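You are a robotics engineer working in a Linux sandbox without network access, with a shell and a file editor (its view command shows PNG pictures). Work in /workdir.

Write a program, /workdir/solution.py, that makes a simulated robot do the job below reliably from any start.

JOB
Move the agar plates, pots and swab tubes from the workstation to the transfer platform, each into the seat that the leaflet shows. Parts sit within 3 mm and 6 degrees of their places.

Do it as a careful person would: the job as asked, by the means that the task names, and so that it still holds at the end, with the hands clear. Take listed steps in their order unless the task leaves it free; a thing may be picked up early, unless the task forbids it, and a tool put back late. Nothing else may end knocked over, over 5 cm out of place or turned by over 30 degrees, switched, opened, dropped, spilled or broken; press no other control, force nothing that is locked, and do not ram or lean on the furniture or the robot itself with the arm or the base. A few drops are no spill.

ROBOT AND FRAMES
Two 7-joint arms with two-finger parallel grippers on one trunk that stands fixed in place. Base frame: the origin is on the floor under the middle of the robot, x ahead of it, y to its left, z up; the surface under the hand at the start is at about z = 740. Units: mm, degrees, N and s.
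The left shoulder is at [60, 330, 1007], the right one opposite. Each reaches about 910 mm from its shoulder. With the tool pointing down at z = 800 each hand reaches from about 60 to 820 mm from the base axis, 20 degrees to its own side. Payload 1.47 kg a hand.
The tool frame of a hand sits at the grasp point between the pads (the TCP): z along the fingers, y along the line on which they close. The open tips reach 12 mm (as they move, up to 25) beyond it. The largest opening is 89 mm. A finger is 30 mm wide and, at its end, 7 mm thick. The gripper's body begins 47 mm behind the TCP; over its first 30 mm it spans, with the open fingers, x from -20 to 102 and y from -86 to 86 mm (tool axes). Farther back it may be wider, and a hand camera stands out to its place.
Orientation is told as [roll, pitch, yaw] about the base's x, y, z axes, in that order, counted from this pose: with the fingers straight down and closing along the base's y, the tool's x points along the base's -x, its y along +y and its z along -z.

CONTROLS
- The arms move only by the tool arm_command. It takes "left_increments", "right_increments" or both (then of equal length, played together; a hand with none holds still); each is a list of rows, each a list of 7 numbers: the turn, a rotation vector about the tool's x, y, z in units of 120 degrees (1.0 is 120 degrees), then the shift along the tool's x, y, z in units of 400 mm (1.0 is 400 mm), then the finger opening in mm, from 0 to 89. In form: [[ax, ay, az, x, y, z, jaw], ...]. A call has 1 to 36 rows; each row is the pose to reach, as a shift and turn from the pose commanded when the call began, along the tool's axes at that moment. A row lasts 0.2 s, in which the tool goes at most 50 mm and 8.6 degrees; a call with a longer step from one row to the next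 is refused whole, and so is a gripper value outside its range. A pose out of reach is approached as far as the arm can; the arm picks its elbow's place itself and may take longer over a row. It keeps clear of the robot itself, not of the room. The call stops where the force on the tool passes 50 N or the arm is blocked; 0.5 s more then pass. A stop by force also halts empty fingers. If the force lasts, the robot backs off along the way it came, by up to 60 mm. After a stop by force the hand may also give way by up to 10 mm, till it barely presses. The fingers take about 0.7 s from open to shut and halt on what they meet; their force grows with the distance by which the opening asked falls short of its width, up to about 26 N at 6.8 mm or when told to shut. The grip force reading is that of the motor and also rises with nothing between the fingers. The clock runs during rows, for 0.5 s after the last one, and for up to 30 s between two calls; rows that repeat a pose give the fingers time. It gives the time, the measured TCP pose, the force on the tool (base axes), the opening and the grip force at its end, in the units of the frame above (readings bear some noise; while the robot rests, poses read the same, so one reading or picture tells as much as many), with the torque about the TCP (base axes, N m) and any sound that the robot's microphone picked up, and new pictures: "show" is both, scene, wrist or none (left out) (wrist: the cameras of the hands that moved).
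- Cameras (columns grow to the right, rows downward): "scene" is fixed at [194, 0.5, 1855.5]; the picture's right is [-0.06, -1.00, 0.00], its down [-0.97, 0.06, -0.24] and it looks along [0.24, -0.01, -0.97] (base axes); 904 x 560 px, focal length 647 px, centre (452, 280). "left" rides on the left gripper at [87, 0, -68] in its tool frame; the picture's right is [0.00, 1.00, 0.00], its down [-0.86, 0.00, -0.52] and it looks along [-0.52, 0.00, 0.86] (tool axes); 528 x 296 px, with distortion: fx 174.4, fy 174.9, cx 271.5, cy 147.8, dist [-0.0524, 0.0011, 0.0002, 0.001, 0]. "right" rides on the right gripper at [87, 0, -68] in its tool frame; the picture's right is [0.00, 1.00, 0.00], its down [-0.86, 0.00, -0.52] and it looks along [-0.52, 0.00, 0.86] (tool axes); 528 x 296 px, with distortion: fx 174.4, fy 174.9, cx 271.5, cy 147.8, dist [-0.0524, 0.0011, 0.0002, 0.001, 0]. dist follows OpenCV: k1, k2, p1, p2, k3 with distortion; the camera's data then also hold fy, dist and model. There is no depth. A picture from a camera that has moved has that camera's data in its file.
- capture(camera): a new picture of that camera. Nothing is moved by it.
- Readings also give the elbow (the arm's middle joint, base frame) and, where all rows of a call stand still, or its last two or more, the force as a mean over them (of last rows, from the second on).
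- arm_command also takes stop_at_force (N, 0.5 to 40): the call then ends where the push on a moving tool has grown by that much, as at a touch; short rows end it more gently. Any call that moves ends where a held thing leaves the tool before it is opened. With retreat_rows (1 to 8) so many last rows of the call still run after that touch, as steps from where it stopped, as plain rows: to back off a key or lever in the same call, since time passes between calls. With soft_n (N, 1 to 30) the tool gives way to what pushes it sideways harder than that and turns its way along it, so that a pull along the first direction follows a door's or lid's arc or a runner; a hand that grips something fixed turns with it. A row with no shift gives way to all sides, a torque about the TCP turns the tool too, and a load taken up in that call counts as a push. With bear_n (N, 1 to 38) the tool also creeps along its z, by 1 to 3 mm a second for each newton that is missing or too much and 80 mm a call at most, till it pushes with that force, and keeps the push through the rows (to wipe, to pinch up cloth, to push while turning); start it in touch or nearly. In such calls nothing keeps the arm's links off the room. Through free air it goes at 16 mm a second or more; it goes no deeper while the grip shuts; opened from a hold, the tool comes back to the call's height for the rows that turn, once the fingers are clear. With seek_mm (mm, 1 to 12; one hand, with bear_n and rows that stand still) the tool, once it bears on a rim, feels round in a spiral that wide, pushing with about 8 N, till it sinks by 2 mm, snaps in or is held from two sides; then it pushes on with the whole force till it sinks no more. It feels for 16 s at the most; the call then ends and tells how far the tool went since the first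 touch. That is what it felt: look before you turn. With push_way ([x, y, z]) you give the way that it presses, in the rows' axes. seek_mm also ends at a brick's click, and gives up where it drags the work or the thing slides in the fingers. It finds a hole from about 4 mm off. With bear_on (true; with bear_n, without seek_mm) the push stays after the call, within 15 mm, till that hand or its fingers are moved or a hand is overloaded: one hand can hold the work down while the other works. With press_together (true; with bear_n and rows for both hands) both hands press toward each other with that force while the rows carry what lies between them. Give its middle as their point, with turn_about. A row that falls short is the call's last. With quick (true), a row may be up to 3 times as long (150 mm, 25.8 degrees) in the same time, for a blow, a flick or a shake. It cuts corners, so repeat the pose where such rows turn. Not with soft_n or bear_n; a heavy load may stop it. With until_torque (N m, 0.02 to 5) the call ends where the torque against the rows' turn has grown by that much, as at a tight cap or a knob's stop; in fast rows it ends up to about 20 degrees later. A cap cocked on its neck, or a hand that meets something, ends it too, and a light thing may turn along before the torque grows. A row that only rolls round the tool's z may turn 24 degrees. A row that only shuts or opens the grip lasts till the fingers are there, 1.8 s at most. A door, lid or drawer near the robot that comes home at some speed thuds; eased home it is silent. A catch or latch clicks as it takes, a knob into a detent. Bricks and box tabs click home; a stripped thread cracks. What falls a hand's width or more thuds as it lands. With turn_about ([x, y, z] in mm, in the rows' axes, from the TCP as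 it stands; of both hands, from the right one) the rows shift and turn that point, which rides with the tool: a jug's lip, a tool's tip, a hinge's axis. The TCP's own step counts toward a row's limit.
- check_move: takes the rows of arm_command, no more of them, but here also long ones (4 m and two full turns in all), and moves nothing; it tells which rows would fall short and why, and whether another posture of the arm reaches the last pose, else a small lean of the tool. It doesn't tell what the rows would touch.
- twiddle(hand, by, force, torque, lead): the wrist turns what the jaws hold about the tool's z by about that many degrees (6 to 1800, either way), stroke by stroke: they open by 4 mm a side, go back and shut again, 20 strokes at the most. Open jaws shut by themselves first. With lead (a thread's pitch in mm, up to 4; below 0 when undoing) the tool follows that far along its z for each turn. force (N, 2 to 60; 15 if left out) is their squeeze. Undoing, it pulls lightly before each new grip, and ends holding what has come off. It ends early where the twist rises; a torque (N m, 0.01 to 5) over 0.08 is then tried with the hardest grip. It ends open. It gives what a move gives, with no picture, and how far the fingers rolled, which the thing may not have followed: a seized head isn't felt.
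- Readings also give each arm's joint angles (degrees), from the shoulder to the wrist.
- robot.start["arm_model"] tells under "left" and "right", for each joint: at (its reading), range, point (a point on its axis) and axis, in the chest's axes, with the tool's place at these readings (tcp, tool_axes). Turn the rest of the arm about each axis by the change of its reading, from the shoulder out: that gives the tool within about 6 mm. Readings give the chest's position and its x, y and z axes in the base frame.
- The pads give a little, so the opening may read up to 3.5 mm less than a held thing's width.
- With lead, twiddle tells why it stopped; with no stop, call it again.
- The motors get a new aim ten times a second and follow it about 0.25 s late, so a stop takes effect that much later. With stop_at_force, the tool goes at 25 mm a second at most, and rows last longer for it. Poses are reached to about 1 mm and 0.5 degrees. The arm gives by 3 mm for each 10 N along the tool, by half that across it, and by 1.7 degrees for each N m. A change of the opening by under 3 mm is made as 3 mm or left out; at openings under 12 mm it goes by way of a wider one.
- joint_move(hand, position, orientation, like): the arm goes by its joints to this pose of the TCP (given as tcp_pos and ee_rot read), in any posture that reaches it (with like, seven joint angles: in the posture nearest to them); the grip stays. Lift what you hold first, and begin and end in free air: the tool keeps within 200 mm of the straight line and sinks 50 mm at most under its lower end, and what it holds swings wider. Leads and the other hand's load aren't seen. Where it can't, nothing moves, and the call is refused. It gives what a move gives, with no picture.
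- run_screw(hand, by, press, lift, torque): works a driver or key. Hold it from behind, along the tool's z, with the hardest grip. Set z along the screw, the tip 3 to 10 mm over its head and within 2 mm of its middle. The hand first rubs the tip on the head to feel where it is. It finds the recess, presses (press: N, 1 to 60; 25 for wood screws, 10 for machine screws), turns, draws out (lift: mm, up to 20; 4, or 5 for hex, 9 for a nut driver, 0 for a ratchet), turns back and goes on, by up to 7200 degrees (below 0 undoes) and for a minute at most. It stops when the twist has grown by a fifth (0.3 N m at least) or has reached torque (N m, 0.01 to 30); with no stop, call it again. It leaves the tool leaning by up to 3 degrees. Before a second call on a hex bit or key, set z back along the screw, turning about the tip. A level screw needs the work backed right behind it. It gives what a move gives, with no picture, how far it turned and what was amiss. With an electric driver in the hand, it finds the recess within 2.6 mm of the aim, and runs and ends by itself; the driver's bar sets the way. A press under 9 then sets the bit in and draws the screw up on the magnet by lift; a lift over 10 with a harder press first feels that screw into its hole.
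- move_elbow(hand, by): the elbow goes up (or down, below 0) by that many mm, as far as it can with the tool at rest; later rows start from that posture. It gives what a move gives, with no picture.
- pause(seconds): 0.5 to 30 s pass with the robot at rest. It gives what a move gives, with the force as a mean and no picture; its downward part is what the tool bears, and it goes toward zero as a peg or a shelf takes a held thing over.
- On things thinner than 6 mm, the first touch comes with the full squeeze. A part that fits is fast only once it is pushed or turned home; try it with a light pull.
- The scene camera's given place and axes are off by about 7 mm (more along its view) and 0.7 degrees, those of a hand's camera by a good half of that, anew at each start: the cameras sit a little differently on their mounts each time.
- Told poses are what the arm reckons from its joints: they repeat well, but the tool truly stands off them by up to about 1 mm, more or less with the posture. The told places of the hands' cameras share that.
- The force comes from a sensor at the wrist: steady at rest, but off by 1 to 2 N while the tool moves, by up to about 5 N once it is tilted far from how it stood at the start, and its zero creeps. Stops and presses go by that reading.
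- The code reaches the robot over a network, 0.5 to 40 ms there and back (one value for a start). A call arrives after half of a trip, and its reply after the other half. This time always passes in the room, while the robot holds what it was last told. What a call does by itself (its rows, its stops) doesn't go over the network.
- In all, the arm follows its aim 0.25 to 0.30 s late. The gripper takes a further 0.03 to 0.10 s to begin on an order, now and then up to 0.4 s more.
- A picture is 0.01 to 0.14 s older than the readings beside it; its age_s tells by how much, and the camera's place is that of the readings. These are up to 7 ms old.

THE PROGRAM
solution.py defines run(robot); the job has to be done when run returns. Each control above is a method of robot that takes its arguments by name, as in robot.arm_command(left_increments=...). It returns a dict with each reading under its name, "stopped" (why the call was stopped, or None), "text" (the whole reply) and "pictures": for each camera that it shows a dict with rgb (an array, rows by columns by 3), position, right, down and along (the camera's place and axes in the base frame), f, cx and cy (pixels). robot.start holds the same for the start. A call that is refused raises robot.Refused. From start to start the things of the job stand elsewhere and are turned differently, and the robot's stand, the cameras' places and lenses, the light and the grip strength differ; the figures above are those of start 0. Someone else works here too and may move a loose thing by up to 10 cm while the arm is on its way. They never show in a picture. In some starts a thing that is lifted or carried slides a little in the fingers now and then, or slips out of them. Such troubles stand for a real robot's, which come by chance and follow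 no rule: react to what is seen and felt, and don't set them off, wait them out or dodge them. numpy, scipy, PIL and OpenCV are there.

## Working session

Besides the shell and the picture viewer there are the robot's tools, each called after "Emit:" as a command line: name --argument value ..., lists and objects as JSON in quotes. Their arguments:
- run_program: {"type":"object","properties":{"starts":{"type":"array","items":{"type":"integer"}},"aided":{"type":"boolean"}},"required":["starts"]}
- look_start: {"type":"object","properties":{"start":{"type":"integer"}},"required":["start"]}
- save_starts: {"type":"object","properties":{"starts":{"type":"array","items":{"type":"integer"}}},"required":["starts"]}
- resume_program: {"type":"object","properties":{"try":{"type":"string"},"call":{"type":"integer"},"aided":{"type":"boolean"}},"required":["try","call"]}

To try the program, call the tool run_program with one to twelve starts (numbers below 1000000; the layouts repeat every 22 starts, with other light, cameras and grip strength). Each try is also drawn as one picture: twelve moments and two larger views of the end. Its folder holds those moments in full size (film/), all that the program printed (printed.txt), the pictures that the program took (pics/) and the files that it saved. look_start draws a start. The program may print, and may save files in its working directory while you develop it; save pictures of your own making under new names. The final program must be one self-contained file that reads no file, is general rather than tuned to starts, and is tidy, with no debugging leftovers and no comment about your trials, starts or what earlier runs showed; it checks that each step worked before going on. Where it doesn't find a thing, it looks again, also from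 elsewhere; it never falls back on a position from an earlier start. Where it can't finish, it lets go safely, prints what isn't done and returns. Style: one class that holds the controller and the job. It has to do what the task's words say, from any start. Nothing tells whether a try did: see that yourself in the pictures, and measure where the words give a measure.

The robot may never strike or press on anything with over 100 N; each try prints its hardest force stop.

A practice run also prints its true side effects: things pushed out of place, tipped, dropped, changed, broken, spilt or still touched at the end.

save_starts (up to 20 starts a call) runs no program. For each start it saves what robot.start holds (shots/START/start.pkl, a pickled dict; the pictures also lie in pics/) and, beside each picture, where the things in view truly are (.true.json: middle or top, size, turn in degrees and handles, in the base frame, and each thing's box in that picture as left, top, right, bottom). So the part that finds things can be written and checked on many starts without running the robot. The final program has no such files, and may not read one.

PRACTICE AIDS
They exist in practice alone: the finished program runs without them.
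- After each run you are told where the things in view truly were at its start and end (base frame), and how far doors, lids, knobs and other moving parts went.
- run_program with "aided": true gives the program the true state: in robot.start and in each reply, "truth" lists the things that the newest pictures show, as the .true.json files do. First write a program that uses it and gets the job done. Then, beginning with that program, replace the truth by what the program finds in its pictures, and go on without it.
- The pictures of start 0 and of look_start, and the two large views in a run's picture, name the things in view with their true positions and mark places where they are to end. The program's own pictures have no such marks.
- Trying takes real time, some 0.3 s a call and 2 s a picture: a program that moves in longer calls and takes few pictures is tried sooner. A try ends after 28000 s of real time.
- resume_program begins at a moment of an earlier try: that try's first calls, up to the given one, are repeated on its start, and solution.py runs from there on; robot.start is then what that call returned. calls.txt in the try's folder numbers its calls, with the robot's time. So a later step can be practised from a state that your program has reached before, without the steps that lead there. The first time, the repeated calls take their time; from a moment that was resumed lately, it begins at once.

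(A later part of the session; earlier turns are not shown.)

View /workdir/v/m.png

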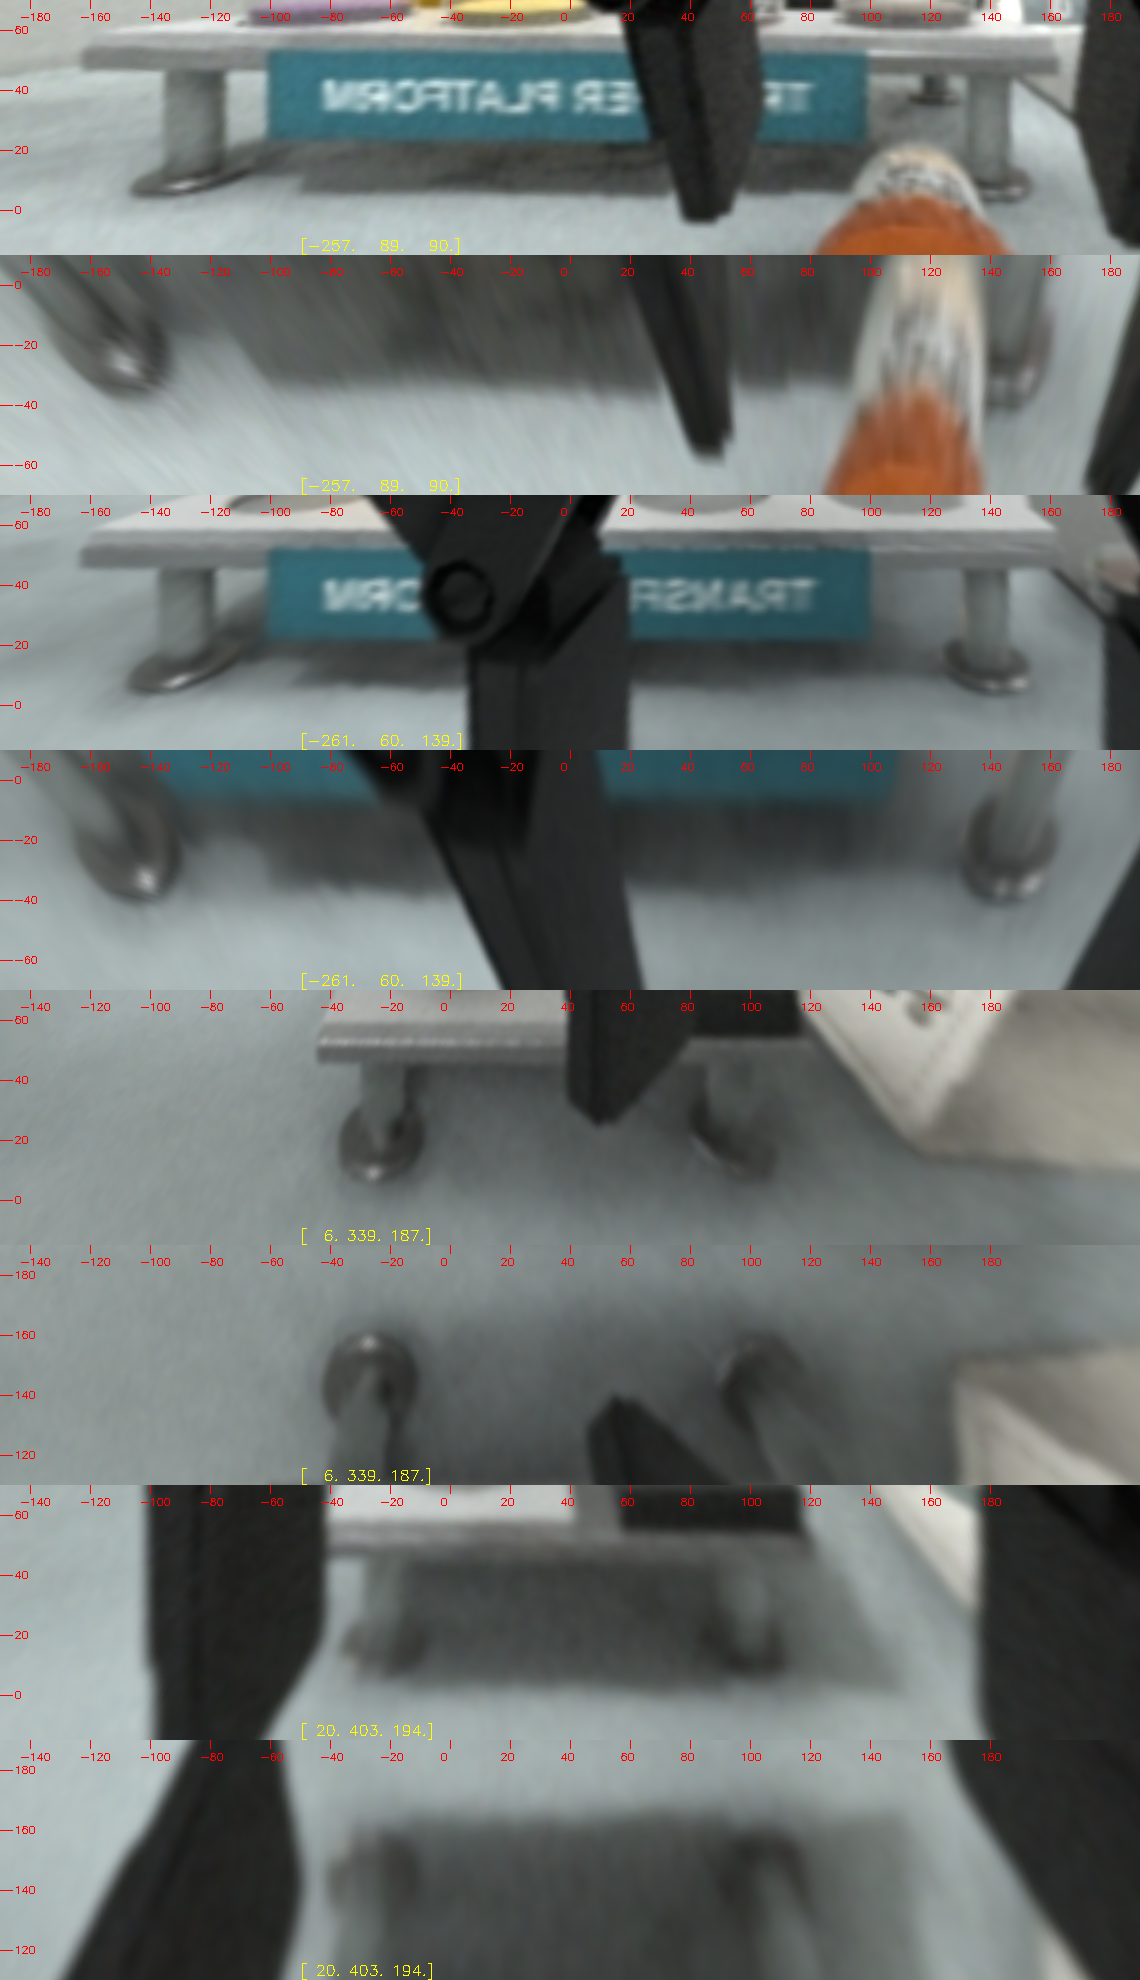

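```bash
cd /workdir; wc -l src/cell.py; sed -n 1,420p src/cell.py
```

```text
1690 src/cell.py
"""Load the transfer platform with agar plates, pots and swab tubes as its leaflet shows.

Both hand cameras are calibrated on the platform, the seats are read from the leaflet's plan, and
the parts are found by their colours. Each part is then taken with a grasp that is checked against
a model of the room, lowered into its seat by feel and checked by sight. A part that one arm cannot
seat in one go is first set down where the other can take it. Units: mm, degrees and N.
"""
from itertools import permutations, product
from types import SimpleNamespace as Record

import cv2
import numpy as np
from scipy.spatial.transform import Rotation

HANDS = ("right", "left")
UP = np.array([0.0, 0.0, 1.0])
TOOL_DOWN = np.diag([-1.0, 1.0, -1.0])
WIDE_OPEN = 89.0

# The platform. Its frame lies on the table under the middle of the plate row, x toward its back.
FLOOR = 52.0
DECK = ((-45, 120), (-165, 165), (0, FLOOR))
PLATE_ROW = ((-44, 40.2), (-163.7, 163.7), (FLOOR, 56))
POT_BLOCK = ((56, 118.4), (-32.2, 162), (FLOOR, 66))
TUBE_BLOCK = ((56, 118.4), (-162.8, -34), (FLOOR, 79.8))
SIDE_WALL = ((-600, 600), (-900, -440), (0, 900))

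# The parts, measured from their feet, in the order of the leaflet's steps. The mark is the coloured
# cylinder (radius, from, to) and the filling is another with its colour. Grips are (height, width)
# with the usual one first, the sprawl is how far from under its mark a leaning part may touch, the
# slope is that of a lying one, and the seats run from left to right.
KINDS = (
    Record(name="agar plate", radius=28.5, height=16.0, mark=(26.0, 11.0, 11.6), filling=None,
           sprawl=27.0, slope=0.0, grips=((12, 57),), lean=25, bore=28.3, depth=4.0,
           colours=("brown", "red", "yellow", "purple"),
           seats=((0, 117), (0, 39), (0, -39), (0, -117))),
    Record(name="pot", radius=21.0, height=71.0, mark=(20.9, 56.8, 70.6),
           filling=("tan", (16.5, 2.0, 34.0)), sprawl=36.0, slope=4.0,
           grips=((64, 42), (36, 37), (12, 37)), lean=45, bore=18.4, depth=14.0,
           colours=("green", "orange", "blue"), seats=((87, 126), (87, 63), (87, 0))),
    Record(name="swab tube", radius=7.5, height=85.0, mark=(7.3, 66.0, 85.0),
           filling=("straw", (4.7, 3.0, 26.0)), sprawl=7.0, slope=1.0,
           grips=((76, 15), (42, 13), (14, 13)), lean=62, bore=7.0, depth=27.8,
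           colours=("pink", "black", "green"), seats=((87, -55), (87, -95), (87, -135))),
)
PLATE, POT, TUBE = KINDS

# Colours as shares of the table's brightness, with the range of their saturation.
COLOURS = {
    "brown": ((0.54, 0.43, 0.38), 0.10, 0.36), "red": ((0.72, 0.35, 0.34), 0.22, 1),
    "yellow": ((1.17, 1.05, 0.53), 0.25, 0.66), "purple": ((0.73, 0.50, 0.79), 0.15, 1),
    "green": ((0.38, 0.84, 0.50), 0.15, 1), "orange": ((1.30, 0.68, 0.34), 0.36, 1),
    "blue": ((0.38, 0.62, 1.11), 0.25, 1), "pink": ((1.28, 0.76, 0.98), 0.12, 1),
    "black": ((0.30, 0.30, 0.30), 0, 0.3), "amber": ((1.30, 1.01, 0.17), 0.6, 1),
    "tan": ((0.90, 0.72, 0.46), 0.1, 0.6), "straw": ((0.94, 0.94, 0.87), 0, 0.25),
}
# How far a hue may stray: little, unless nothing else on the bench is near it.
LEEWAY = dict.fromkeys(COLOURS, 12) | {"green": 35, "blue": 22, "purple": 22, "pink": 20}
# A plate's frosted underside is less saturated than this.
PALE = {"brown": 0.125, "red": 0.34, "yellow": 0.4, "purple": 0.22}
TABLE_TINT = np.array([0.96, 1.02, 1.02])

# The leaflet leans back from its lower edge and bears the platform's plan to scale.
SHEET_SIZE, SHEET_LEAN = (420.0, 305.0), 29.3
PLAN_SCALE, PLAN_ORIGIN = 0.373, (133.2, 55.0)
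INKS = {
    "brown": (0.43, 0.32, 0.25), "red": (0.67, 0.23, 0.22), "yellow": (0.88, 0.72, 0.21),
    "purple": (0.35, 0.25, 0.45), "green": (0.29, 0.48, 0.25), "orange": (0.97, 0.47, 0.23),
    "blue": (0.28, 0.41, 0.69), "pink": (0.86, 0.54, 0.56), "black": (0.28, 0.23, 0.17),
}

# The workstation, in the frame of its tube rack.
MAT = ((-251, 34), (-80, 190), (0, 6))
RACK = ((-18, 18), (-66, 66), (0, 32))
RACK_PITCH = 45.0
SWAB_BOX_HEIGHT = 80.0

# Where parts are looked for, and where one may be set down on its way.
BENCH = ((180, 1050), (-750, 650))
STAGING = tuple(product(range(350, 531, 30), range(-240, 151, 30)))

# A plate that lies upside down is turned by this angle and let go with its foot this high.
FLIP, FLIP_HEIGHT = 112.0, 47.0

# How far the upper arm may roll before the elbow is brought back on top, and the room (mm) that is
# left for the elbow to stray sideways.
MOST_SWIVEL, ELBOW_PLAY = 12.0, 80.0
MOVES_PER_PART = 12
ROUNDS = 3

ANGLES = np.linspace(0, 2 * np.pi, 32, endpoint=False)
RING = np.column_stack([np.cos(ANGLES), np.sin(ANGLES), 0 * ANGLES])
SPHERE = np.vstack([Rotation.from_euler("yz", [tilt, turn], degrees=True).apply(UP)
                    for tilt in range(5, 180, 5)
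                    for turn in np.arange(0, 360, 5 / np.sin(np.radians(tilt)))])
ZOOM = 2


class Setback(Exception):
    """A step did not work out; the job goes on from what is seen next."""


class Refusal(Setback):
    """The robot refused a move."""


class Loader:
    """The controller and the job."""

    def __init__(self, robot):
        self.robot = robot
        self.state = robot.start
        self.jaw = dict.fromkeys(HANDS, WIDE_OPEN)
        self.mount = {hand: np.zeros(6) for hand in HANDS}
        self.arms = {hand: self.arm_geometry(hand) for hand in HANDS}
        self.white = {hand: self.table_white(robot.start["pictures"][hand]) for hand in HANDS}
        self.table = 740.0
        self.platform = self.leaflet = self.rack = self.swab_box = None
        self.parts = []
        self.load = None
        self.parked = set()
        self.seater = "right"
        self.overview = []

    # ---------------------------------------------------------------- geometry

    @staticmethod
    def unit(vector):
        return vector / (np.linalg.norm(vector, axis=-1, keepdims=True) + 1e-12)

    @staticmethod
    def turn(axes, angles):
        return Rotation.from_euler(axes, angles, degrees=True).as_matrix()

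    @staticmethod
    def angle(a, b, about=None):
        """The angle between directions; it has a sign if the axis that it turns about is given."""
        cross = np.cross(a, b)
        sine = np.linalg.norm(cross, axis=-1) if about is None else (cross * about).sum(-1)
        return np.degrees(np.arctan2(sine, (a * b).sum(-1)))

    def attitude(self, lean, heading):
        """Tool axes with a level closing line; a positive lean lifts the camera's side."""
        return self.turn("yz", [lean, heading]) @ TOOL_DOWN

    @staticmethod
    def frame_along(axis):
        """The least rotation that takes the vertical onto the axis."""
        x, y, z = axis
        k = 1 / (1 + z)
        return np.array([[1 - k * x * x, -k * x * y, x], [-k * x * y, 1 - k * y * y, y], [-x, -y, z]])

    def placed(self, place, points):
        """Base coordinates of points given in the frame (x, y, z, yaw) of a fixture."""
        return np.asarray(points, float) @ self.turn("z", place[3]).T + place[:3]

    def within(self, place, points):
        return (np.asarray(points, float) - place[:3]) @ self.turn("z", place[3])

    def cylinder(self, foot, axis, radius, heights):
        ring = RING @ self.frame_along(axis if axis[2] >= 0 else -axis).T * radius
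        return np.vstack([foot + axis * height + ring for height in heights])

    @staticmethod
    def on_sheet(right, up):
        """Points of the leaflet's face in the leaflet's frame."""
        right, up = np.broadcast_arrays(right, up)
        lean = np.radians(SHEET_LEAN)
        return np.stack([up * np.sin(lean), -right, up * np.cos(lean)], -1)

    def on_plan(self, points):
        """Where the leaflet draws points of the platform."""
        points = np.asarray(points, float)
        return self.on_sheet(PLAN_ORIGIN[0] - PLAN_SCALE * points[..., 1],
                             PLAN_ORIGIN[1] + PLAN_SCALE * points[..., 0])

    @staticmethod
    def solve(misfit, start, prior, spread, scale, noise, rounds):
        """Robust least squares with a Gaussian prior; a spread of zero holds a value fixed."""
        x, spread = np.array(start, float), np.asarray(spread, float)
        free = np.flatnonzero(spread)
        for _ in range(rounds):
            errors = misfit(x)
            slope = np.column_stack([(misfit(x + 0.01 * np.eye(len(x))[i]) - errors) / 0.01
                                     for i in free])
            weighted = slope.T / (1 + (errors / scale) ** 2) / noise ** 2
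            stiffness = spread[free] ** -2.0
            x[free] -= np.linalg.solve(weighted @ slope + np.diag(stiffness),
                                       weighted @ errors + stiffness * (x - prior)[free])
        return x

    # ---------------------------------------------------------------- the robot and the room

    def arm_geometry(self, hand):
        model = self.robot.start["arm_model"][hand]
        points, axes = np.array(model["point"]), np.array(model["axis"])
        shoulder, elbow, wrist = points[[1, 3, 5]]
        to_tool, along = model["tcp"] - wrist, np.array(model["tool_axes"])[2]
        crook, bend = self.angle(np.array([elbow - shoulder, wrist - elbow]), axes[[2, 4]])
        return Record(shoulder=shoulder + self.robot.start["chest position"],
                      upper=np.linalg.norm(elbow - shoulder), fore=np.linalg.norm(wrist - elbow),
                      crook=min(crook, 180 - crook), bend=np.radians(min(bend, 180 - bend)),
                      tool=abs(to_tool @ along), offset=np.linalg.norm(np.cross(to_tool, along)))

    def posture(self, hand, places, axes):
        """The elbow-up postures for many tool poses, and whether the arm can take them."""
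        arm, along = self.arms[hand], axes[:, :, 2]
        hub = places - arm.tool * along - arm.shoulder
        hinge = np.cross(UP, self.unit(hub * [1, 1, 0]))
        for _ in range(10):
            hinge = self.unit(hinge - along * (hinge * along).sum(1, keepdims=True))
            crank = np.cross(along, hinge)
            wrist = hub - arm.offset * crank
            span = np.linalg.norm(wrist, axis=1)
            out = self.unit(wrist * [1, 1, 0])
            side = np.cross(UP, out)
            cosine = (arm.fore ** 2 + span ** 2 - arm.upper ** 2) / (2 * arm.fore * span)
            slope = (np.arcsin(wrist[:, 2] / span) - np.arccos(np.clip(cosine, -1, 1)))[:, None]
            forearm = out * np.cos(slope - arm.bend) + UP * np.sin(slope - arm.bend)
            cross = np.cross(forearm, along)
            cross *= np.where((cross * side).sum(1, keepdims=True) < 0, -1, 1)
            hinge = hinge + self.unit(cross + 0.03 * side)
        hinge = self.unit(hinge)
        slack = arm.upper + arm.fore - span
        elbow = wrist - arm.fore * (out * np.cos(slope) + UP * np.sin(slope))
        pitch = self.angle(UP, elbow, side) - arm.crook
        twist, roll = self.angle(side, hinge, forearm), self.angle(crank, axes[:, :, 0], along)
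        flex, sense = self.angle(forearm, along, hinge), 1 if hand == "right" else -1
        joints = np.column_stack([sense * np.degrees(np.arctan2(out[:, 1], out[:, 0])), pitch,
                                  0 * pitch, self.angle(UP, forearm, side) % 360 - pitch,
                                  sense * twist, flex, sense * roll])
        bent = (np.cross(forearm, along) * side).sum(1) > 0.1
        return Record(wrist=wrist + arm.shoulder, elbow=elbow + arm.shoulder, forearm=forearm,
                      side=side, hinge=hinge, span=span, slack=slack, twist=abs(twist), flex=flex,
                      joints=joints, ok=(slack > 2.5) & (abs(roll) < 163) & (abs(twist) < 75) & bent)

    @staticmethod
    def fingertip(width):
        """How far the fingertips reach beyond the TCP at this opening."""
        return np.sqrt(55.0 ** 2 - (width / 2 - 9) ** 2) - 29.4

    def hand_pieces(self, width):
        """Points on the convex pieces of the hand, in tool axes; the finger blades come first."""
        tip, gap = self.fingertip(width), width / 2
        finger = [((-15, 15, gap, gap + 7, tip), (-15, 15, gap, gap + 11, tip - 36)),
                  ((-15, 15, gap, gap + 15, tip - 36), (-13, 13, gap + 3, gap + 41, tip - 60)),
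                  ((-13, 13, gap + 3, gap + 41, tip - 66), (-12, 12, 20, 58, -97))]
        body = [((-20, 20, -50, 50, -47), (-38, 38, -44, 44, -150)),
                ((76, 104, -15, 15, -58), (76, 112, -15, 15, -100)),
                ((76, 90, -6, 6, -82), (32, 46, -6, 6, -122)),
                ((-64, -36, -25, 25, -78), (-64, -36, -25, 25, -120))]
        pieces = []
        for (near, far), signs in [(f, (1, -1)) for f in finger] + [(b, (1,)) for b in body]:
            near, far = np.array(near, float), np.array(far, float)
            sizes = (far[1] - far[0], far[3] - far[2], near[4] - far[4])
            a, b, c = np.meshgrid(*[np.linspace(0, 1, int(size / 14) + 2) for size in sizes])
            skin = (a % 1 == 0) | (b % 1 == 0) | (c == 0)
            a, b, ends = a[skin], b[skin], near + (far - near) * c[skin, None]
            points = np.column_stack([ends[:, 0] + (ends[:, 1] - ends[:, 0]) * a,
                                      ends[:, 2] + (ends[:, 3] - ends[:, 2]) * b, ends[:, 4]])
            pieces += [points * [1, sign, 1] for sign in signs]
        return pieces

    def hand_balls(self, width, load=None):
        """The hand, with what it holds, as centres in tool axes and radii."""
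        pieces = self.hand_pieces(width)
        radii = [np.full(len(piece), 0.0 if i < 2 else 3.0) for i, piece in enumerate(pieces)]
        pieces.append(np.outer([-165, -195, -225, -255], UP))
        radii.append(np.full(4, 48.0))
        if load:
            kind = load.part.kind
            heights = np.linspace(0, kind.height, int(kind.height / 20) + 2)
            pieces.append(np.vstack([self.cylinder(load.foot, load.axis, radius, heights)[::3]
                                     for radius in (kind.radius, kind.radius / 2)]))
            radii.append(np.zeros(len(pieces[-1])))
        return np.vstack(pieces), np.concatenate(radii)

    def block(self, place, spans):
        spans = np.array(spans, float)
        return Record(centre=self.placed(place, spans.mean(1)), axes=self.turn("z", place[3]),
                      half=np.ptp(spans, axis=1) / 2, round=False, top=place[2] + spans[2, 1])

    def solid(self, part):
        kind = part.kind
        centre = part.foot + part.axis * kind.height / 2
        rise = kind.height / 2 * abs(part.axis[2]) + kind.radius * np.hypot(*part.axis[:2])
        return Record(centre=centre, axes=self.frame_along(part.axis), round=True,
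                      half=np.array([kind.radius, kind.height / 2]), top=centre[2] + rise)

    def obstacles(self, but=(), other_hand=None):
        """All known solids except the given parts, and the other arm if its hand's place is given."""
        solids = [self.block(np.array([0, 0, self.table, 0]), ((0, 2000), (-2000, 2000), (-99, 0)))]
        if self.platform is not None:
            solids += [self.block(self.platform, spans)
                       for spans in (DECK, PLATE_ROW, POT_BLOCK, TUBE_BLOCK, SIDE_WALL)]
        if self.rack is not None:
            solids += [self.block(self.rack, spans) for spans in (MAT, RACK)]
        if self.swab_box:
            solids.append(self.swab_box)
        if self.leaflet is not None:
            width, length = SHEET_SIZE
            middle, top = self.placed(self.leaflet, self.on_sheet(0, np.array([0.5, 1]) * length))
            axes = self.turn("yz", [SHEET_LEAN, self.leaflet[3]])
            solids.append(Record(centre=middle, axes=axes, round=False, top=top[2],
                                 half=np.array([4, width / 2 + 2, length / 2 + 2])))
            solids.append(self.block(self.leaflet, ((105, 195), (-width / 2, width / 2), (0, 170))))
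        solids += [self.solid(part) for part in self.parts if part.foot is not None
                   and part.name not in but and not (self.load and part is self.load.part)]
        if other_hand is not None:
            solids.append(Record(centre=other_hand + 150 * UP, axes=np.eye(3), round=True,
                                 half=np.array([115, 180]), top=other_hand[2] + 330))
        return solids

    @staticmethod
    def distance(solid, points):
        local = (points - solid.centre) @ solid.axes
        if solid.round:
            local = np.column_stack([np.hypot(local[:, 0], local[:, 1]), local[:, 2]])
        excess = np.abs(local) - solid.half
        return np.linalg.norm(np.maximum(excess, 0), axis=1) + np.minimum(excess.max(1), 0)

    def clearance(self, hand, places, axes, balls, solids, enough=30.0):
        """The least gap between the arm and the solids over these poses; -99 if out of reach.

        A tightly folded arm swings its elbow about, so that counts as a small gap too.
        """
        arm = self.posture(hand, places, axes)
        if not arm.ok.all():
            return -99.0
        links = [arm.elbow + ELBOW_PLAY * arm.side, arm.elbow - ELBOW_PLAY * arm.side,
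                 arm.wrist + 45 * arm.hinge, arm.wrist - 45 * arm.hinge,
                 (arm.wrist + places - 170 * axes[:, :, 2]) / 2]
        links += [arm.wrist - back * arm.forearm for back in (70, 130, 190, 250)]
        points = np.vstack([(balls[0] @ axes.transpose(0, 2, 1) + places[:, None]).reshape(-1, 3),
                            *links])
        radii = np.concatenate([np.tile(balls[1], len(places)),
                                np.repeat([90, 90, 50, 50, 48, 60, 60, 60, 60], len(places))])
        lowest, gap = points[:, 2] - radii, min(enough, (arm.span.min() - 190) / 3.2)
        for solid in solids:
            near = lowest < solid.top + gap
            if near.any():
                gap = min(gap, (self.distance(solid, points[near]) - radii[near]).min())
        return gap

    # ---------------------------------------------------------------- motion

    def pose(self, hand):
        return (np.array(self.state[hand + "_tcp_pos"]),
                self.turn("xyz", self.state[hand + "_ee_rot"]) @ TOOL_DOWN)

    @staticmethod
    def other(hand):
        return HANDS[hand == "right"]

    def parking(self, hand):
        return self.arms[hand].shoulder + [230, 60 if hand == "left" else -60, -20]

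    def bearing(self, hand, place):
        offset = place - self.arms[hand].shoulder
        return np.degrees(np.arctan2(offset[1], offset[0]))

    def polar(self, hand, place, axes):
        """Bearing, radius and height about the shoulder; roll, lean and heading off the bearing."""
        roll, lean, heading = Rotation.from_matrix(axes @ TOOL_DOWN).as_euler("xyz", degrees=True)
        bearing = self.bearing(hand, place)
        radius = np.linalg.norm((place - self.arms[hand].shoulder)[:2])
        return np.array([bearing, radius, place[2], roll, lean, (heading - bearing) % 360])

    def polar_now(self, hand):
        """As polar, with the heading on the side of the last joint's stop where that joint is."""
        now = self.polar(hand, *self.pose(hand))
        by_joint = 180 + self.state[hand + "_joint angles"][6] * (1 if hand == "left" else -1)
        now[5] += 360 * round((by_joint - now[5]) / 360)
        return now

    def sweep(self, hand, corners, share=1.0):
        """Poses a share of a row apart on a path that runs straight in polar terms."""
        rows = []
        for a, b in zip(corners, corners[1:]):
            change = b - a
            length = np.linalg.norm([np.radians(change[0]) * max(a[1], b[1]), *change[1:3]])
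            spin = np.hypot(abs(change[0] + change[5]) + abs(change[3]), change[4])
            count = int(np.ceil(max(length / 42, spin / 7.8, 1e-3) / share))
            rows += [a + change * (i + 1) / count for i in range(count)]
        bearing, radius, height, roll, lean, heading = np.array(rows).T
        x, y, _ = self.arms[hand].shoulder
        places = np.column_stack([x + radius * np.cos(np.radians(bearing)),
                                  y + radius * np.sin(np.radians(bearing)), height])
        angles = np.column_stack([roll, lean, bearing + heading])
        return places, self.turn("xyz", angles) @ TOOL_DOWN

    def route(self, hand, start, goal, balls, solids, loaded):
        """The lowest clear way up, across and down between two polar poses, or None."""
        def gap(*corners):
            return self.clearance(hand, *self.sweep(hand, [corners[0], *corners], 0.5), balls, solids)

        def drop(corner):
            axes = self.sweep(hand, [corner, corner])[1][0]
            return -((balls[0] @ axes.T)[:, 2] - balls[1]).min()

        def above(end, height, margin):
            least = min(gap(end), margin) - 2
            for inward, aside, extra in product((0, 40, 100, 200), (0, 3, -3), (0, 20)):
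                corner = end + [aside, -inward, max(height - end[2], 0) + extra, 0, 0, 0]
                corner[5] = np.clip(corner[5], 22, 338)
                if gap(corner) > margin and gap(end, corner) > least:
                    return corner
            return None

        if gap(goal) < 0:
            return None
        unknown = not self.parts or any(part.foot is None for part in self.parts)
        lowest = self.table + max(drop(start), drop(goal)) + (
            160 if unknown else 35 if loaded else 90)
        # Between places at the back, a load goes round by the front, where the table is open.
        ends = self.sweep(hand, [start, start, goal])[0][[0, -1]]
        at_back = loaded and self.within(self.platform, ends)[:, 0].min() > PLATE_ROW[0][1]
        for margin, plumb, rise in product((24, 12), (False, True), (0, 20, 45, 75, 120, 200)):
            a, b = (above(end, lowest + rise, margin) for end in (start, goal))
            if a is None or b is None:
```

```bash
cd /workdir; sed -n 420,860p src/cell.py
```

```text
            if a is None or b is None:
                continue
            for radius in (380, 430, 480, np.inf) if at_back else (np.inf, 480):
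                inner = np.array([a, b])
                inner[:, 1] = np.minimum(inner[:, 1], radius)
                inner[:, 3:5] *= not plumb
                corners = [a, b] if np.array_equal(inner, [a, b]) else [a, *inner, b]
                if gap(*corners) > margin:
                    return [start, *corners, goal]
        return None

    def rows(self, hand, origin, places, axes):
        turns = Rotation.from_matrix(origin[1].T @ axes).as_rotvec(degrees=True) / 120
        shifts = (places - origin[0]) @ origin[1] / 400
        return np.column_stack([turns, shifts, np.full(len(places), self.jaw[hand])]).tolist()

    def play(self, hand, places, axes, settle=0, **options):
        """Run through the poses. Tells whether the call was stopped."""
        index = np.r_[:len(places), [len(places) - 1] * settle].astype(int)
        origin = self.pose(hand)
        self.parked.discard(hand)
        for piece in np.array_split(index, -(-len(index) // 36)):
            rows = self.rows(hand, origin, places[piece], axes[piece])
            self.command(self.robot.arm_command, **{hand + "_increments": rows}, **options)
            if self.state["stopped"]:
                return True
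            origin = places[piece[-1]], axes[piece[-1]]
        return False

    def command(self, control, **arguments):
        """Call a control. A refusal is a setback, and so is a lost load."""
        try:
            self.state = control(**arguments)
        except self.robot.Refused as refusal:
            raise Refusal(f"a move was refused ({refusal})") from refusal
        load = self.load
        if load and (self.state[load.hand + "_width"] < load.width - 6
                     or "left the tool" in (self.state["stopped"] or "")):
            self.load, load.part.dropped = None, True
            self.lose(load.part, self.pose(load.hand)[0])
            raise Setback(f"the {load.part.name} slipped out of the fingers")

    def slide(self, hand, place, axes=None, step=40.0, **options):
        """Go straight to a pose. Tells whether the call was stopped."""
        start, start_axes = self.pose(hand)
        turn = Rotation.from_matrix(start_axes.T @ (start_axes if axes is None else axes))
        count = int(np.ceil(max(np.linalg.norm(place - start) / step,
                                np.degrees(turn.magnitude()) / 7.8, 1e-3)))
        shares = np.arange(1, count + 1)[:, None] / count
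        return self.play(hand, start + (place - start) * shares,
                         start_axes @ Rotation.from_rotvec(turn.as_rotvec() * shares).as_matrix(),
                         **options)

    def lower(self, hand, place, axes, force=4.0):
        """Come over the place, then sink to it until something is felt. Tells whether it was."""
        start = self.pose(hand)[0]
        offset = np.linalg.norm((place - start)[:2])
        if offset > 2.5:
            self.slide(hand, np.r_[place[:2], start[2]], axes)
            start = self.pose(hand)[0]
        count = max(2, int(np.ceil(abs(start[2] - place[2]) / 4)))
        places = np.tile(place, (count, 1))
        places[:, 2] = np.linspace(start[2], place[2], count + 1)[1:]
        return self.play(hand, places, np.tile(axes, (count, 1, 1)), stop_at_force=force)

    def set_jaw(self, hand, width):
        self.jaw[hand] = float(np.clip(width, 0, WIDE_OPEN))
        self.slide(hand, self.pose(hand)[0], settle=2)

    def straighten(self, hand):
        """Bring an elbow that has swivelled back on top, while the tool stays in its pose."""
        place, axes = self.pose(hand)
        arm = self.posture(hand, place[None], axes[None])
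        if abs(self.state[hand + "_joint angles"][2]) > MOST_SWIVEL:
            try:
                self.command(self.robot.joint_move, hand=hand, position=place.tolist(),
                             orientation=self.state[hand + "_ee_rot"], like=arm.joints[0].tolist())
            except Refusal:
                return

    def glide(self, hand, corners):
        """Follow a path through free air, in stages between which the elbow is seen to.

        The arm swivels its elbow in place of turning its shoulder or twisting its forearm, so the
        stages are short where those joints have far to go.
        """
        places, axes = self.sweep(hand, [corners[0], *corners])
        joints = self.posture(hand, places, axes).joints
        strain = np.abs(np.diff(joints[:, [0, 4, 6]], axis=0)) @ [0.3, 1, 0.25] + 0.2
        stages = np.r_[-1, (np.cumsum(strain) - strain / 2) // MOST_SWIVEL]
        for stage in np.unique(stages[1:]):
            if self.play(hand, places[stages == stage], axes[stages == stage]):
                raise Setback(f"the {hand} hand was held up")
            self.straighten(hand)

    def reach(self, hand, place, axes, width=None):
        """Go up, across and down to a pose."""
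        self.straighten(hand)
        widest = max(self.state[hand + "_width"], width or 0)
        corners = self.route(hand, self.polar_now(hand), self.polar(hand, place, axes),
                             self.hand_balls(widest, self.load),
                             self.obstacles(other_hand=self.pose(self.other(hand))[0]), self.load)
        if corners is None:
            raise Setback(f"the {hand} hand finds no clear way")
        if corners[1][2] > corners[0][2] + 1 and (width or self.load):
            self.glide(hand, corners[:2])
            corners[:2] = [self.polar_now(hand)]
        if width:
            self.jaw[hand] = min(width, WIDE_OPEN)
        self.glide(hand, corners)
        if np.linalg.norm(self.pose(hand)[0] - place) > 8:
            raise Setback(f"the {hand} hand did not get where it should")

    def park(self, hand):
        if hand not in self.parked:
            place, heading = self.parking(hand), 90 if self.polar_now(hand)[5] < 180 else 270
            self.reach(hand, place, self.attitude(0, self.bearing(hand, place) + heading))
            self.parked.add(hand)

    def travel(self, hand, place, axes, width=None):
        """Go to a pose in free air, with the other arm out of the way."""
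        self.park(self.other(hand))
        self.reach(hand, place, axes, width)

    # ---------------------------------------------------------------- pictures

    def camera(self, view, mount=None):
        """The camera's true place and axes: those that were told, corrected for its mount."""
        if mount is None:
            return view.camera
        return (view.place + view.axes @ mount[:3],
                view.axes @ Rotation.from_rotvec(mount[3:], degrees=True).as_matrix())

    def project(self, view, points, mount=None):
        """Pixels of points; those well outside the field of view land outside the picture."""
        place, axes = self.camera(view, mount)
        local = (points - place) @ axes
        depth = np.maximum(local[..., 2], 1e-3)
        x, y = local[..., 0] / depth, local[..., 1] / depth
        shrink = np.minimum(1, 2.4 / np.maximum(np.hypot(x, y), 1e-9))
        x, y = x * shrink, y * shrink
        k1, k2, p1, p2, k3 = view.dist
        r2 = x * x + y * y
        gain = 1 + r2 * (k1 + r2 * (k2 + r2 * k3))
        bent = np.stack([x * gain + 2 * p1 * x * y + p2 * (r2 + 2 * x * x),
                         y * gain + 2 * p2 * x * y + p1 * (r2 + 2 * y * y)], -1)
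        return bent * view.lens[[0, 1], [0, 1]] + view.lens[:2, 2]

    def rays(self, view, pixels):
        flat = cv2.undistortPoints(np.array(pixels, float).reshape(-1, 1, 2), view.lens, view.dist)
        return self.unit(np.insert(flat[:, 0], 2, 1, axis=1) @ view.camera[1].T)

    def at_height(self, view, pixels, height):
        place, rays = view.camera[0], self.rays(view, pixels)
        return place + rays * (height - place[2]) / np.minimum(rays[:, 2:], -0.02)

    @staticmethod
    def sample(image, pixels):
        flat = pixels.reshape(-1, pixels.shape[-2], 2).astype(np.float32)
        values = cv2.remap(image, flat, None, cv2.INTER_LINEAR, borderMode=cv2.BORDER_REPLICATE)
        return values.reshape(pixels.shape[:-1] + image.shape[2:])

    def shown(self, view, pixels):
        """Which pixels lie in the picture and clear of the hand."""
        return self.sample(view.free, pixels) > 0.99

    def as_view(self, picture, hand=None):
        axes = np.column_stack([picture["right"], picture["down"], picture["along"]])
        lens = np.array([[picture["f"], 0, picture["cx"]],
                         [0, picture.get("fy", picture["f"]), picture["cy"]], [0, 0, 1]])
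        place, axes = np.array(picture["position"], float), Rotation.from_matrix(axes).as_matrix()
        return Record(hand=hand, place=place, axes=axes, camera=(place, axes), lens=lens,
                      dist=np.array(picture.get("dist", np.zeros(5)), float))

    def table_white(self, picture):
        """The camera's reading for a neutral grey as bright as the table in front of the robot."""
        grid = np.array(list(product(range(300, 480, 12), range(-300, 450, 12), [740])), float)
        x, y = self.project(self.as_view(picture), grid).round().astype(int).T
        height, width = picture["rgb"].shape[:2]
        inside = (x >= 0) & (x < width) & (y >= 0) & (y < 0.55 * height)
        return np.median(picture["rgb"][y[inside], x[inside]], axis=0) / TABLE_TINT

    def look(self, hand):
        picture = self.robot.capture(camera=hand)["pictures"][hand]
        view = self.as_view(picture, hand)
        view.image = cv2.GaussianBlur((picture["rgb"] / self.white[hand]).astype(np.float32),
                                      (0, 0), 0.6)
        view.tool, view.width = self.pose(hand), self.state[hand + "_width"]
        self.prepare(view)
        return view

    def prepare(self, view):
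        """Apply the camera's mount to a view and mask the hand in it."""
        hidden = np.zeros(view.image.shape[:2], np.uint8)
        place, axes = view.camera = self.camera(view, self.mount[view.hand])
        for piece in self.hand_pieces(view.width)[:7]:
            points = piece @ view.tool[1].T + view.tool[0]
            pixels = self.project(view, points[(points - place) @ axes[:, 2] > 12])
            cv2.fillConvexPoly(hidden, cv2.convexHull(pixels.round().astype(np.int32)), 1)
        hidden[[0, -1]] = hidden[:, [0, -1]] = 1
        size = 5 if self.mount[view.hand].any() else 15
        view.free = 1 - cv2.dilate(hidden, np.ones((size, size))).astype(np.float32)
        view.blobs, view.tints = {}, {}

    @staticmethod
    def chroma(rgb):
        """Hue and strength of colours as complex numbers."""
        rgb = np.asarray(rgb)
        red, green, blue = rgb[..., 0], rgb[..., 1], rgb[..., 2]
        return red - (green + blue) / 2 + 0.866j * (green - blue)

    def saturation(self, rgb):
        return np.abs(self.chroma(rgb)) / (rgb.max(-1) + 0.04)

    def tint(self, view, colour):
        """How strongly each pixel shows a colour; other hues count as none of it."""
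        if colour not in view.tints:
            usual, _, most = COLOURS[colour]
            if colour == "black":
                strength = 0.3 * np.maximum(0.65 - view.image.max(2), 0)
            else:
                turned = self.chroma(view.image) / self.chroma(usual) * abs(self.chroma(usual))
                stray = np.degrees(np.arctan2(np.abs(turned.imag) - 0.01, turned.real))
                strength = (np.maximum(turned.real, 0) * np.clip(2 - 2 * stray / LEEWAY[colour], 0, 1)
                            * (self.saturation(view.image) < most))
            view.tints[colour] = strength.astype(np.float32)
        return view.tints[colour]

    def blobs(self, view, colour, faint=False):
        """The patches of one colour, each with how far it extends in every direction."""
        if (colour, faint) in view.blobs:
            return view.blobs[colour, faint]
        rgb, least, most = COLOURS[colour]
        least *= 0.4 if faint else 1
        value, saturation, free = view.image.max(2), self.saturation(view.image), view.free.copy()
        if colour == "black":
            closed = cv2.morphologyEx(np.minimum(value, 0.7), cv2.MORPH_CLOSE, np.ones((41, 41)))
            score, floor = (closed - value) / (closed + 0.04) * free, 0.25
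        else:
            score, floor = self.tint(view, colour), max(0.025, 0.35 * least)
            alike = np.abs(np.angle(self.chroma(view.image) / self.chroma(rgb))) < 0.5
            rival = (alike & (saturation > most)).astype(np.uint8)
            free[cv2.dilate(cv2.erode(rival, np.ones((2, 2))), np.ones((7, 7))) > 0] = 0
        score = cv2.GaussianBlur(score.astype(np.float32), (0, 0), 0.5)
        crest = np.maximum(0.5 * cv2.dilate(score, np.ones((5, 5))), floor)
        fine = cv2.resize(score - crest, None, fx=ZOOM, fy=ZOOM, interpolation=cv2.INTER_LINEAR)
        mask = (fine > 0) & (cv2.resize(free, None, fx=ZOOM, fy=ZOOM) > 0.5)
        mask = cv2.morphologyEx(mask.astype(np.uint8), cv2.MORPH_OPEN, np.ones((3, 3)))
        inner = cv2.erode(free, np.ones((3, 3)))
        found = []
        for contour in cv2.findContours(mask, cv2.RETR_EXTERNAL, cv2.CHAIN_APPROX_NONE)[0]:
            area = cv2.contourArea(contour) / ZOOM ** 2
            if area < 10:
                continue
            outline = (contour[:, 0] + 0.5) / ZOOM - 0.5
            along = outline @ RING[:, :2].T
            tips = outline[along.argmax(0)]
            middle = (outline.min(0) + outline.max(0)) / 2
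            core = middle + (tips - middle) * np.array([0.25, 0.5, 0.75])[:, None, None]
            if (not least <= np.percentile(self.sample(saturation, core), 70) <= most
                    or colour == "black" and np.median(self.sample(value, core)) > 0.47):
                continue
            valid = self.sample(inner, tips) > 0.99
            if valid.mean() > 0.3:
                found.append(Record(view=view, outline=outline, middle=middle, area=area, valid=valid,
                                    whole=valid.mean(), extent=along.max(0) + 0.25 / ZOOM))
        view.blobs[colour, faint] = found
        return found

    def extent(self, view, points, mount=None):
        return (self.project(view, points, mount) @ RING[:, :2].T).max(0)

    @staticmethod
    def compare(blob, expected):
        """How far a blob is shifted from expected extents, how much larger, and how far off in all."""
        design = np.column_stack([RING[:, :2], np.ones(len(RING))])[blob.valid]
        gaps = (blob.extent - expected)[blob.valid]
        *shift, growth = np.linalg.solve(design.T @ design + np.diag([0.01, 0.01, 2]), design.T @ gaps)
        return np.array(shift), growth, np.abs(gaps - design[:, :2] @ shift).mean()

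    def hidden(self, view, points, solids):
        """Which points lie behind one of the solids."""
        sight = view.camera[0] - points
        steps = np.arange(6, min(400, np.linalg.norm(sight, axis=1).min()), 5)
        probes = (points[:, None] + self.unit(sight)[:, None] * steps[:, None]).reshape(-1, 3)
        blocked = np.zeros(len(probes), bool)
        for solid in solids:
            low = probes[:, 2] < solid.top + 1
            blocked[low] |= self.distance(solid, probes[low]) < 1.5
        return blocked.reshape(len(points), -1).any(1)

    def look_at(self, hand, target, distance, lean, heading):
        """A picture with the tool aimed at the target, or from as near as the arm gets; or None.

        The heading counts from the direction in which the arm stretches.
        """
        self.park(self.other(hand))
        axes = self.attitude(lean, self.bearing(hand, target) + heading)
        inward = self.unit((self.arms[hand].shoulder - target) * [1, 1, 0])
        balls = self.hand_balls(WIDE_OPEN)
        solids = self.obstacles(other_hand=self.parking(self.other(hand)))
        for back, rise in product(range(0, 401, 25), (0, 40)):
            place = target - distance * axes[:, 2] + back * inward + rise * UP
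            if (self.posture(hand, place[None], axes[None]).slack[0] > 15
                    and self.clearance(hand, place[None], axes[None], balls, solids) > 18):
                try:
                    self.reach(hand, place, axes, WIDE_OPEN)
                except Setback:
                    return None
                return self.look(hand)
        return None

    def looks(self, hand, lookouts):
        return [view for view in (self.look_at(hand, *where) for where in lookouts) if view]

    # ---------------------------------------------------------------- platform and leaflet

    @staticmethod
    def polygon(corners, spacing):
        """Points along the sides of a polygon, and the directions of the sides there."""
        corners = np.array(corners, float)
        points, tangents = [], []
        for a, b in zip(corners, np.roll(corners, -1, axis=0)):
            length = np.linalg.norm(b - a)
            shares = np.linspace(0, 1, int(length / spacing) + 3)[1:-1, None]
            points.append(a + (b - a) * shares)
            tangents.append(np.tile((b - a) / length, (len(shares), 1)))
        return np.vstack(points), np.vstack(tangents)

    def platform_outline(self):
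        curves = [self.polygon([(x0, y0, z), (x0, y1, z), (x1, y1, z), (x1, y0, z)], 6)
                  for (x0, x1), (y0, y1), (_, z) in (PLATE_ROW, POT_BLOCK, TUBE_BLOCK)]
        curves += [(RING * kind.bore + [x, y, FLOOR + kind.depth], np.cross(UP, RING))
                   for kind in KINDS for x, y in kind.seats]
        return [np.vstack(column) for column in zip(*curves)]

    def plan_outline(self):
        (x0, x1), (y0, y1), _ = DECK
        rings = [RING * kind.radius + [x, y, 0] for kind in (PLATE, POT) for x, y in kind.seats]
        curves = [self.polygon(self.on_plan(ring[::2]), 99) for ring in rings]
        curves.append(self.polygon(self.on_plan([(x0, y0), (x0, y1), (x1, y1), (x1, y0)]), 4))
        half, length = SHEET_SIZE[0] / 2, SHEET_SIZE[1]
        curves.append(self.polygon(self.on_sheet(np.array([-half, half, half, -half]),
                                                 np.array([3, 3, length, length])), 12))
        return [np.vstack(column) for column in zip(*curves)]

    def edges(self, view, pixels, normals, reach, colour=None):
        """The strongest edges within reach of pixels along their normals, and which have one.

        With a colour, only edges count at which that colour ends.
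        """
        steps = np.arange(-reach - 2, reach + 2.01, 0.25)
        probes = pixels[:, None] + normals[:, None] * steps[:, None]
        profile, steps = self.sample(view.image, probes), steps[8:-8]
        fall = profile[:, 4:-12] - profile[:, 12:-4]
        slope, least = np.linalg.norm(fall, axis=2), 0.08
        if colour:
            tint = self.sample(self.tint(view, colour), probes)
            ends = np.clip(3 * (tint[:, :-16] - tint[:, 16:]) / (tint[:, :-16] + 0.02) - 0.5, 0, 1)
            slope = ends * (0.1 * slope if colour == "black" else np.abs(self.chroma(fall)))
            least = 0.016
        best = (slope * np.exp(-0.5 * (steps / reach) ** 2)).argmax(1)
        found = pixels + normals * steps[best, None]
        good = ((best > 0) & (best < len(steps) - 1) & (slope.max(1) > least)
                & self.shown(view, pixels) & self.shown(view, found))
        return good, found[good], normals[good]

    def across(self, view, points, tangents, mount=None):
        """The pixels of points on curves, and the normals of the curves there."""
        pixels = self.project(view, points, mount)
        along = self.unit(self.project(view, points + tangents, mount) - pixels)
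        return pixels, along[:, ::-1] * [1, -1]

    def align(self, views, outline, start, prior, spread, reaches):
        """Fit a fixture's place (4 values) and the camera's mount (6) to the edges in the views.

        Gives those values and the number of edge points that agree with them.
        """
        x = np.array(start, float)
        for reach in reaches:
            points, tangents = self.placed(x, outline[0]), outline[1] @ self.turn("z", x[3]).T
            matches = [self.edges(view, *self.across(view, points, tangents, x[4:]), reach)
                       for view in views]

            def misfit(trial):
                moved = self.placed(trial, outline[0])
                return np.concatenate([
                    ((self.project(view, moved[good], trial[4:]) - found) * normals).sum(1)
                    for view, (good, found, normals) in zip(views, matches)])

            x = self.solve(misfit, x, prior, spread, reach / 4, 1.5, 3)
        return x, int((np.abs(misfit(x)) < 0.6).sum())

    def spot_platform(self, view):
        """The platform's rough place from its amber block and what lies beside it, or None."""
        spans = np.array(TUBE_BLOCK, float)
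        corners, middle = np.array(list(product(*spans))), spans.mean(1)
        dark = [(87, y, POT_BLOCK[2][1]) for y in (-25, 32, 95)]
        light = [(x, y, PLATE_ROW[2][1]) for x in (-30, 30) for y in (-78, 0, 78)]
        options = []
        for blob, yaw in product(self.blobs(view, "amber"), range(-180, 180, 6)):
            if blob.whole < 0.55 or blob.area < 300:
                continue
            centre = self.at_height(view, blob.middle, self.table + middle[2])[0]
            place = np.r_[centre - self.turn("z", yaw) @ middle, yaw]
            expected = self.extent(view, self.placed(place, corners))
            shift, _, misfit = self.compare(blob, expected)
            place[:3] += self.at_height(view, blob.middle + shift, centre[2])[0] - centre
            pixels = self.project(view, self.placed(place, dark + light))
            values, shown = self.sample(view.image, pixels).mean(1), self.shown(view, pixels)
            expected_dark = np.arange(len(values)) < len(dark)
            agree = np.where(expected_dark, values < 0.55, (values > 0.6) & (values < 1.45))
            if (misfit < 0.16 * expected.mean() and shown[expected_dark].any() and shown.mean() > 0.5
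                    and agree[shown].mean() > 0.85):
                options.append((misfit / expected.mean(), place))
        return min(options, key=lambda option: option[0])[1] if options else None

    def calibrate(self, hand, views, settled):
        """Fit the hand camera's mount and the platform's place. Tells whether the views agree.

        A settled place is kept; it only gives way by as much as the two arms may disagree.
        """
        corners = np.array(list(product(*TUBE_BLOCK)), float)
        prior = np.r_[self.platform, np.zeros(6)]
        spread = np.r_[[2, 2, 0.7, 0.3] if settled else [40, 40, 0.7, 10], 6, 6, 8, 0.7, 0.7, 0.7]
        blocks = []
        for view in views:
            expected = self.extent(view, self.placed(prior, corners))
            gaps = [(np.abs(blob.extent - expected)[blob.valid].mean(), i)
                    for i, blob in enumerate(self.blobs(view, "amber")) if blob.whole > 0.4]
            if gaps and min(gaps)[0] < 18:
                blocks.append(self.blobs(view, "amber")[min(gaps)[1]])
        starts = [prior]
        if blocks:
            def misfit(trial):
                moved = self.placed(trial, corners)
                return np.concatenate([(self.extent(b.view, moved, trial[4:]) - b.extent)[b.valid]
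                                       for b in blocks])

            for scale in (8, 3, 1):
                starts[1:] = [self.solve(misfit, starts[-1], prior, spread, scale, 2, 3)]
```

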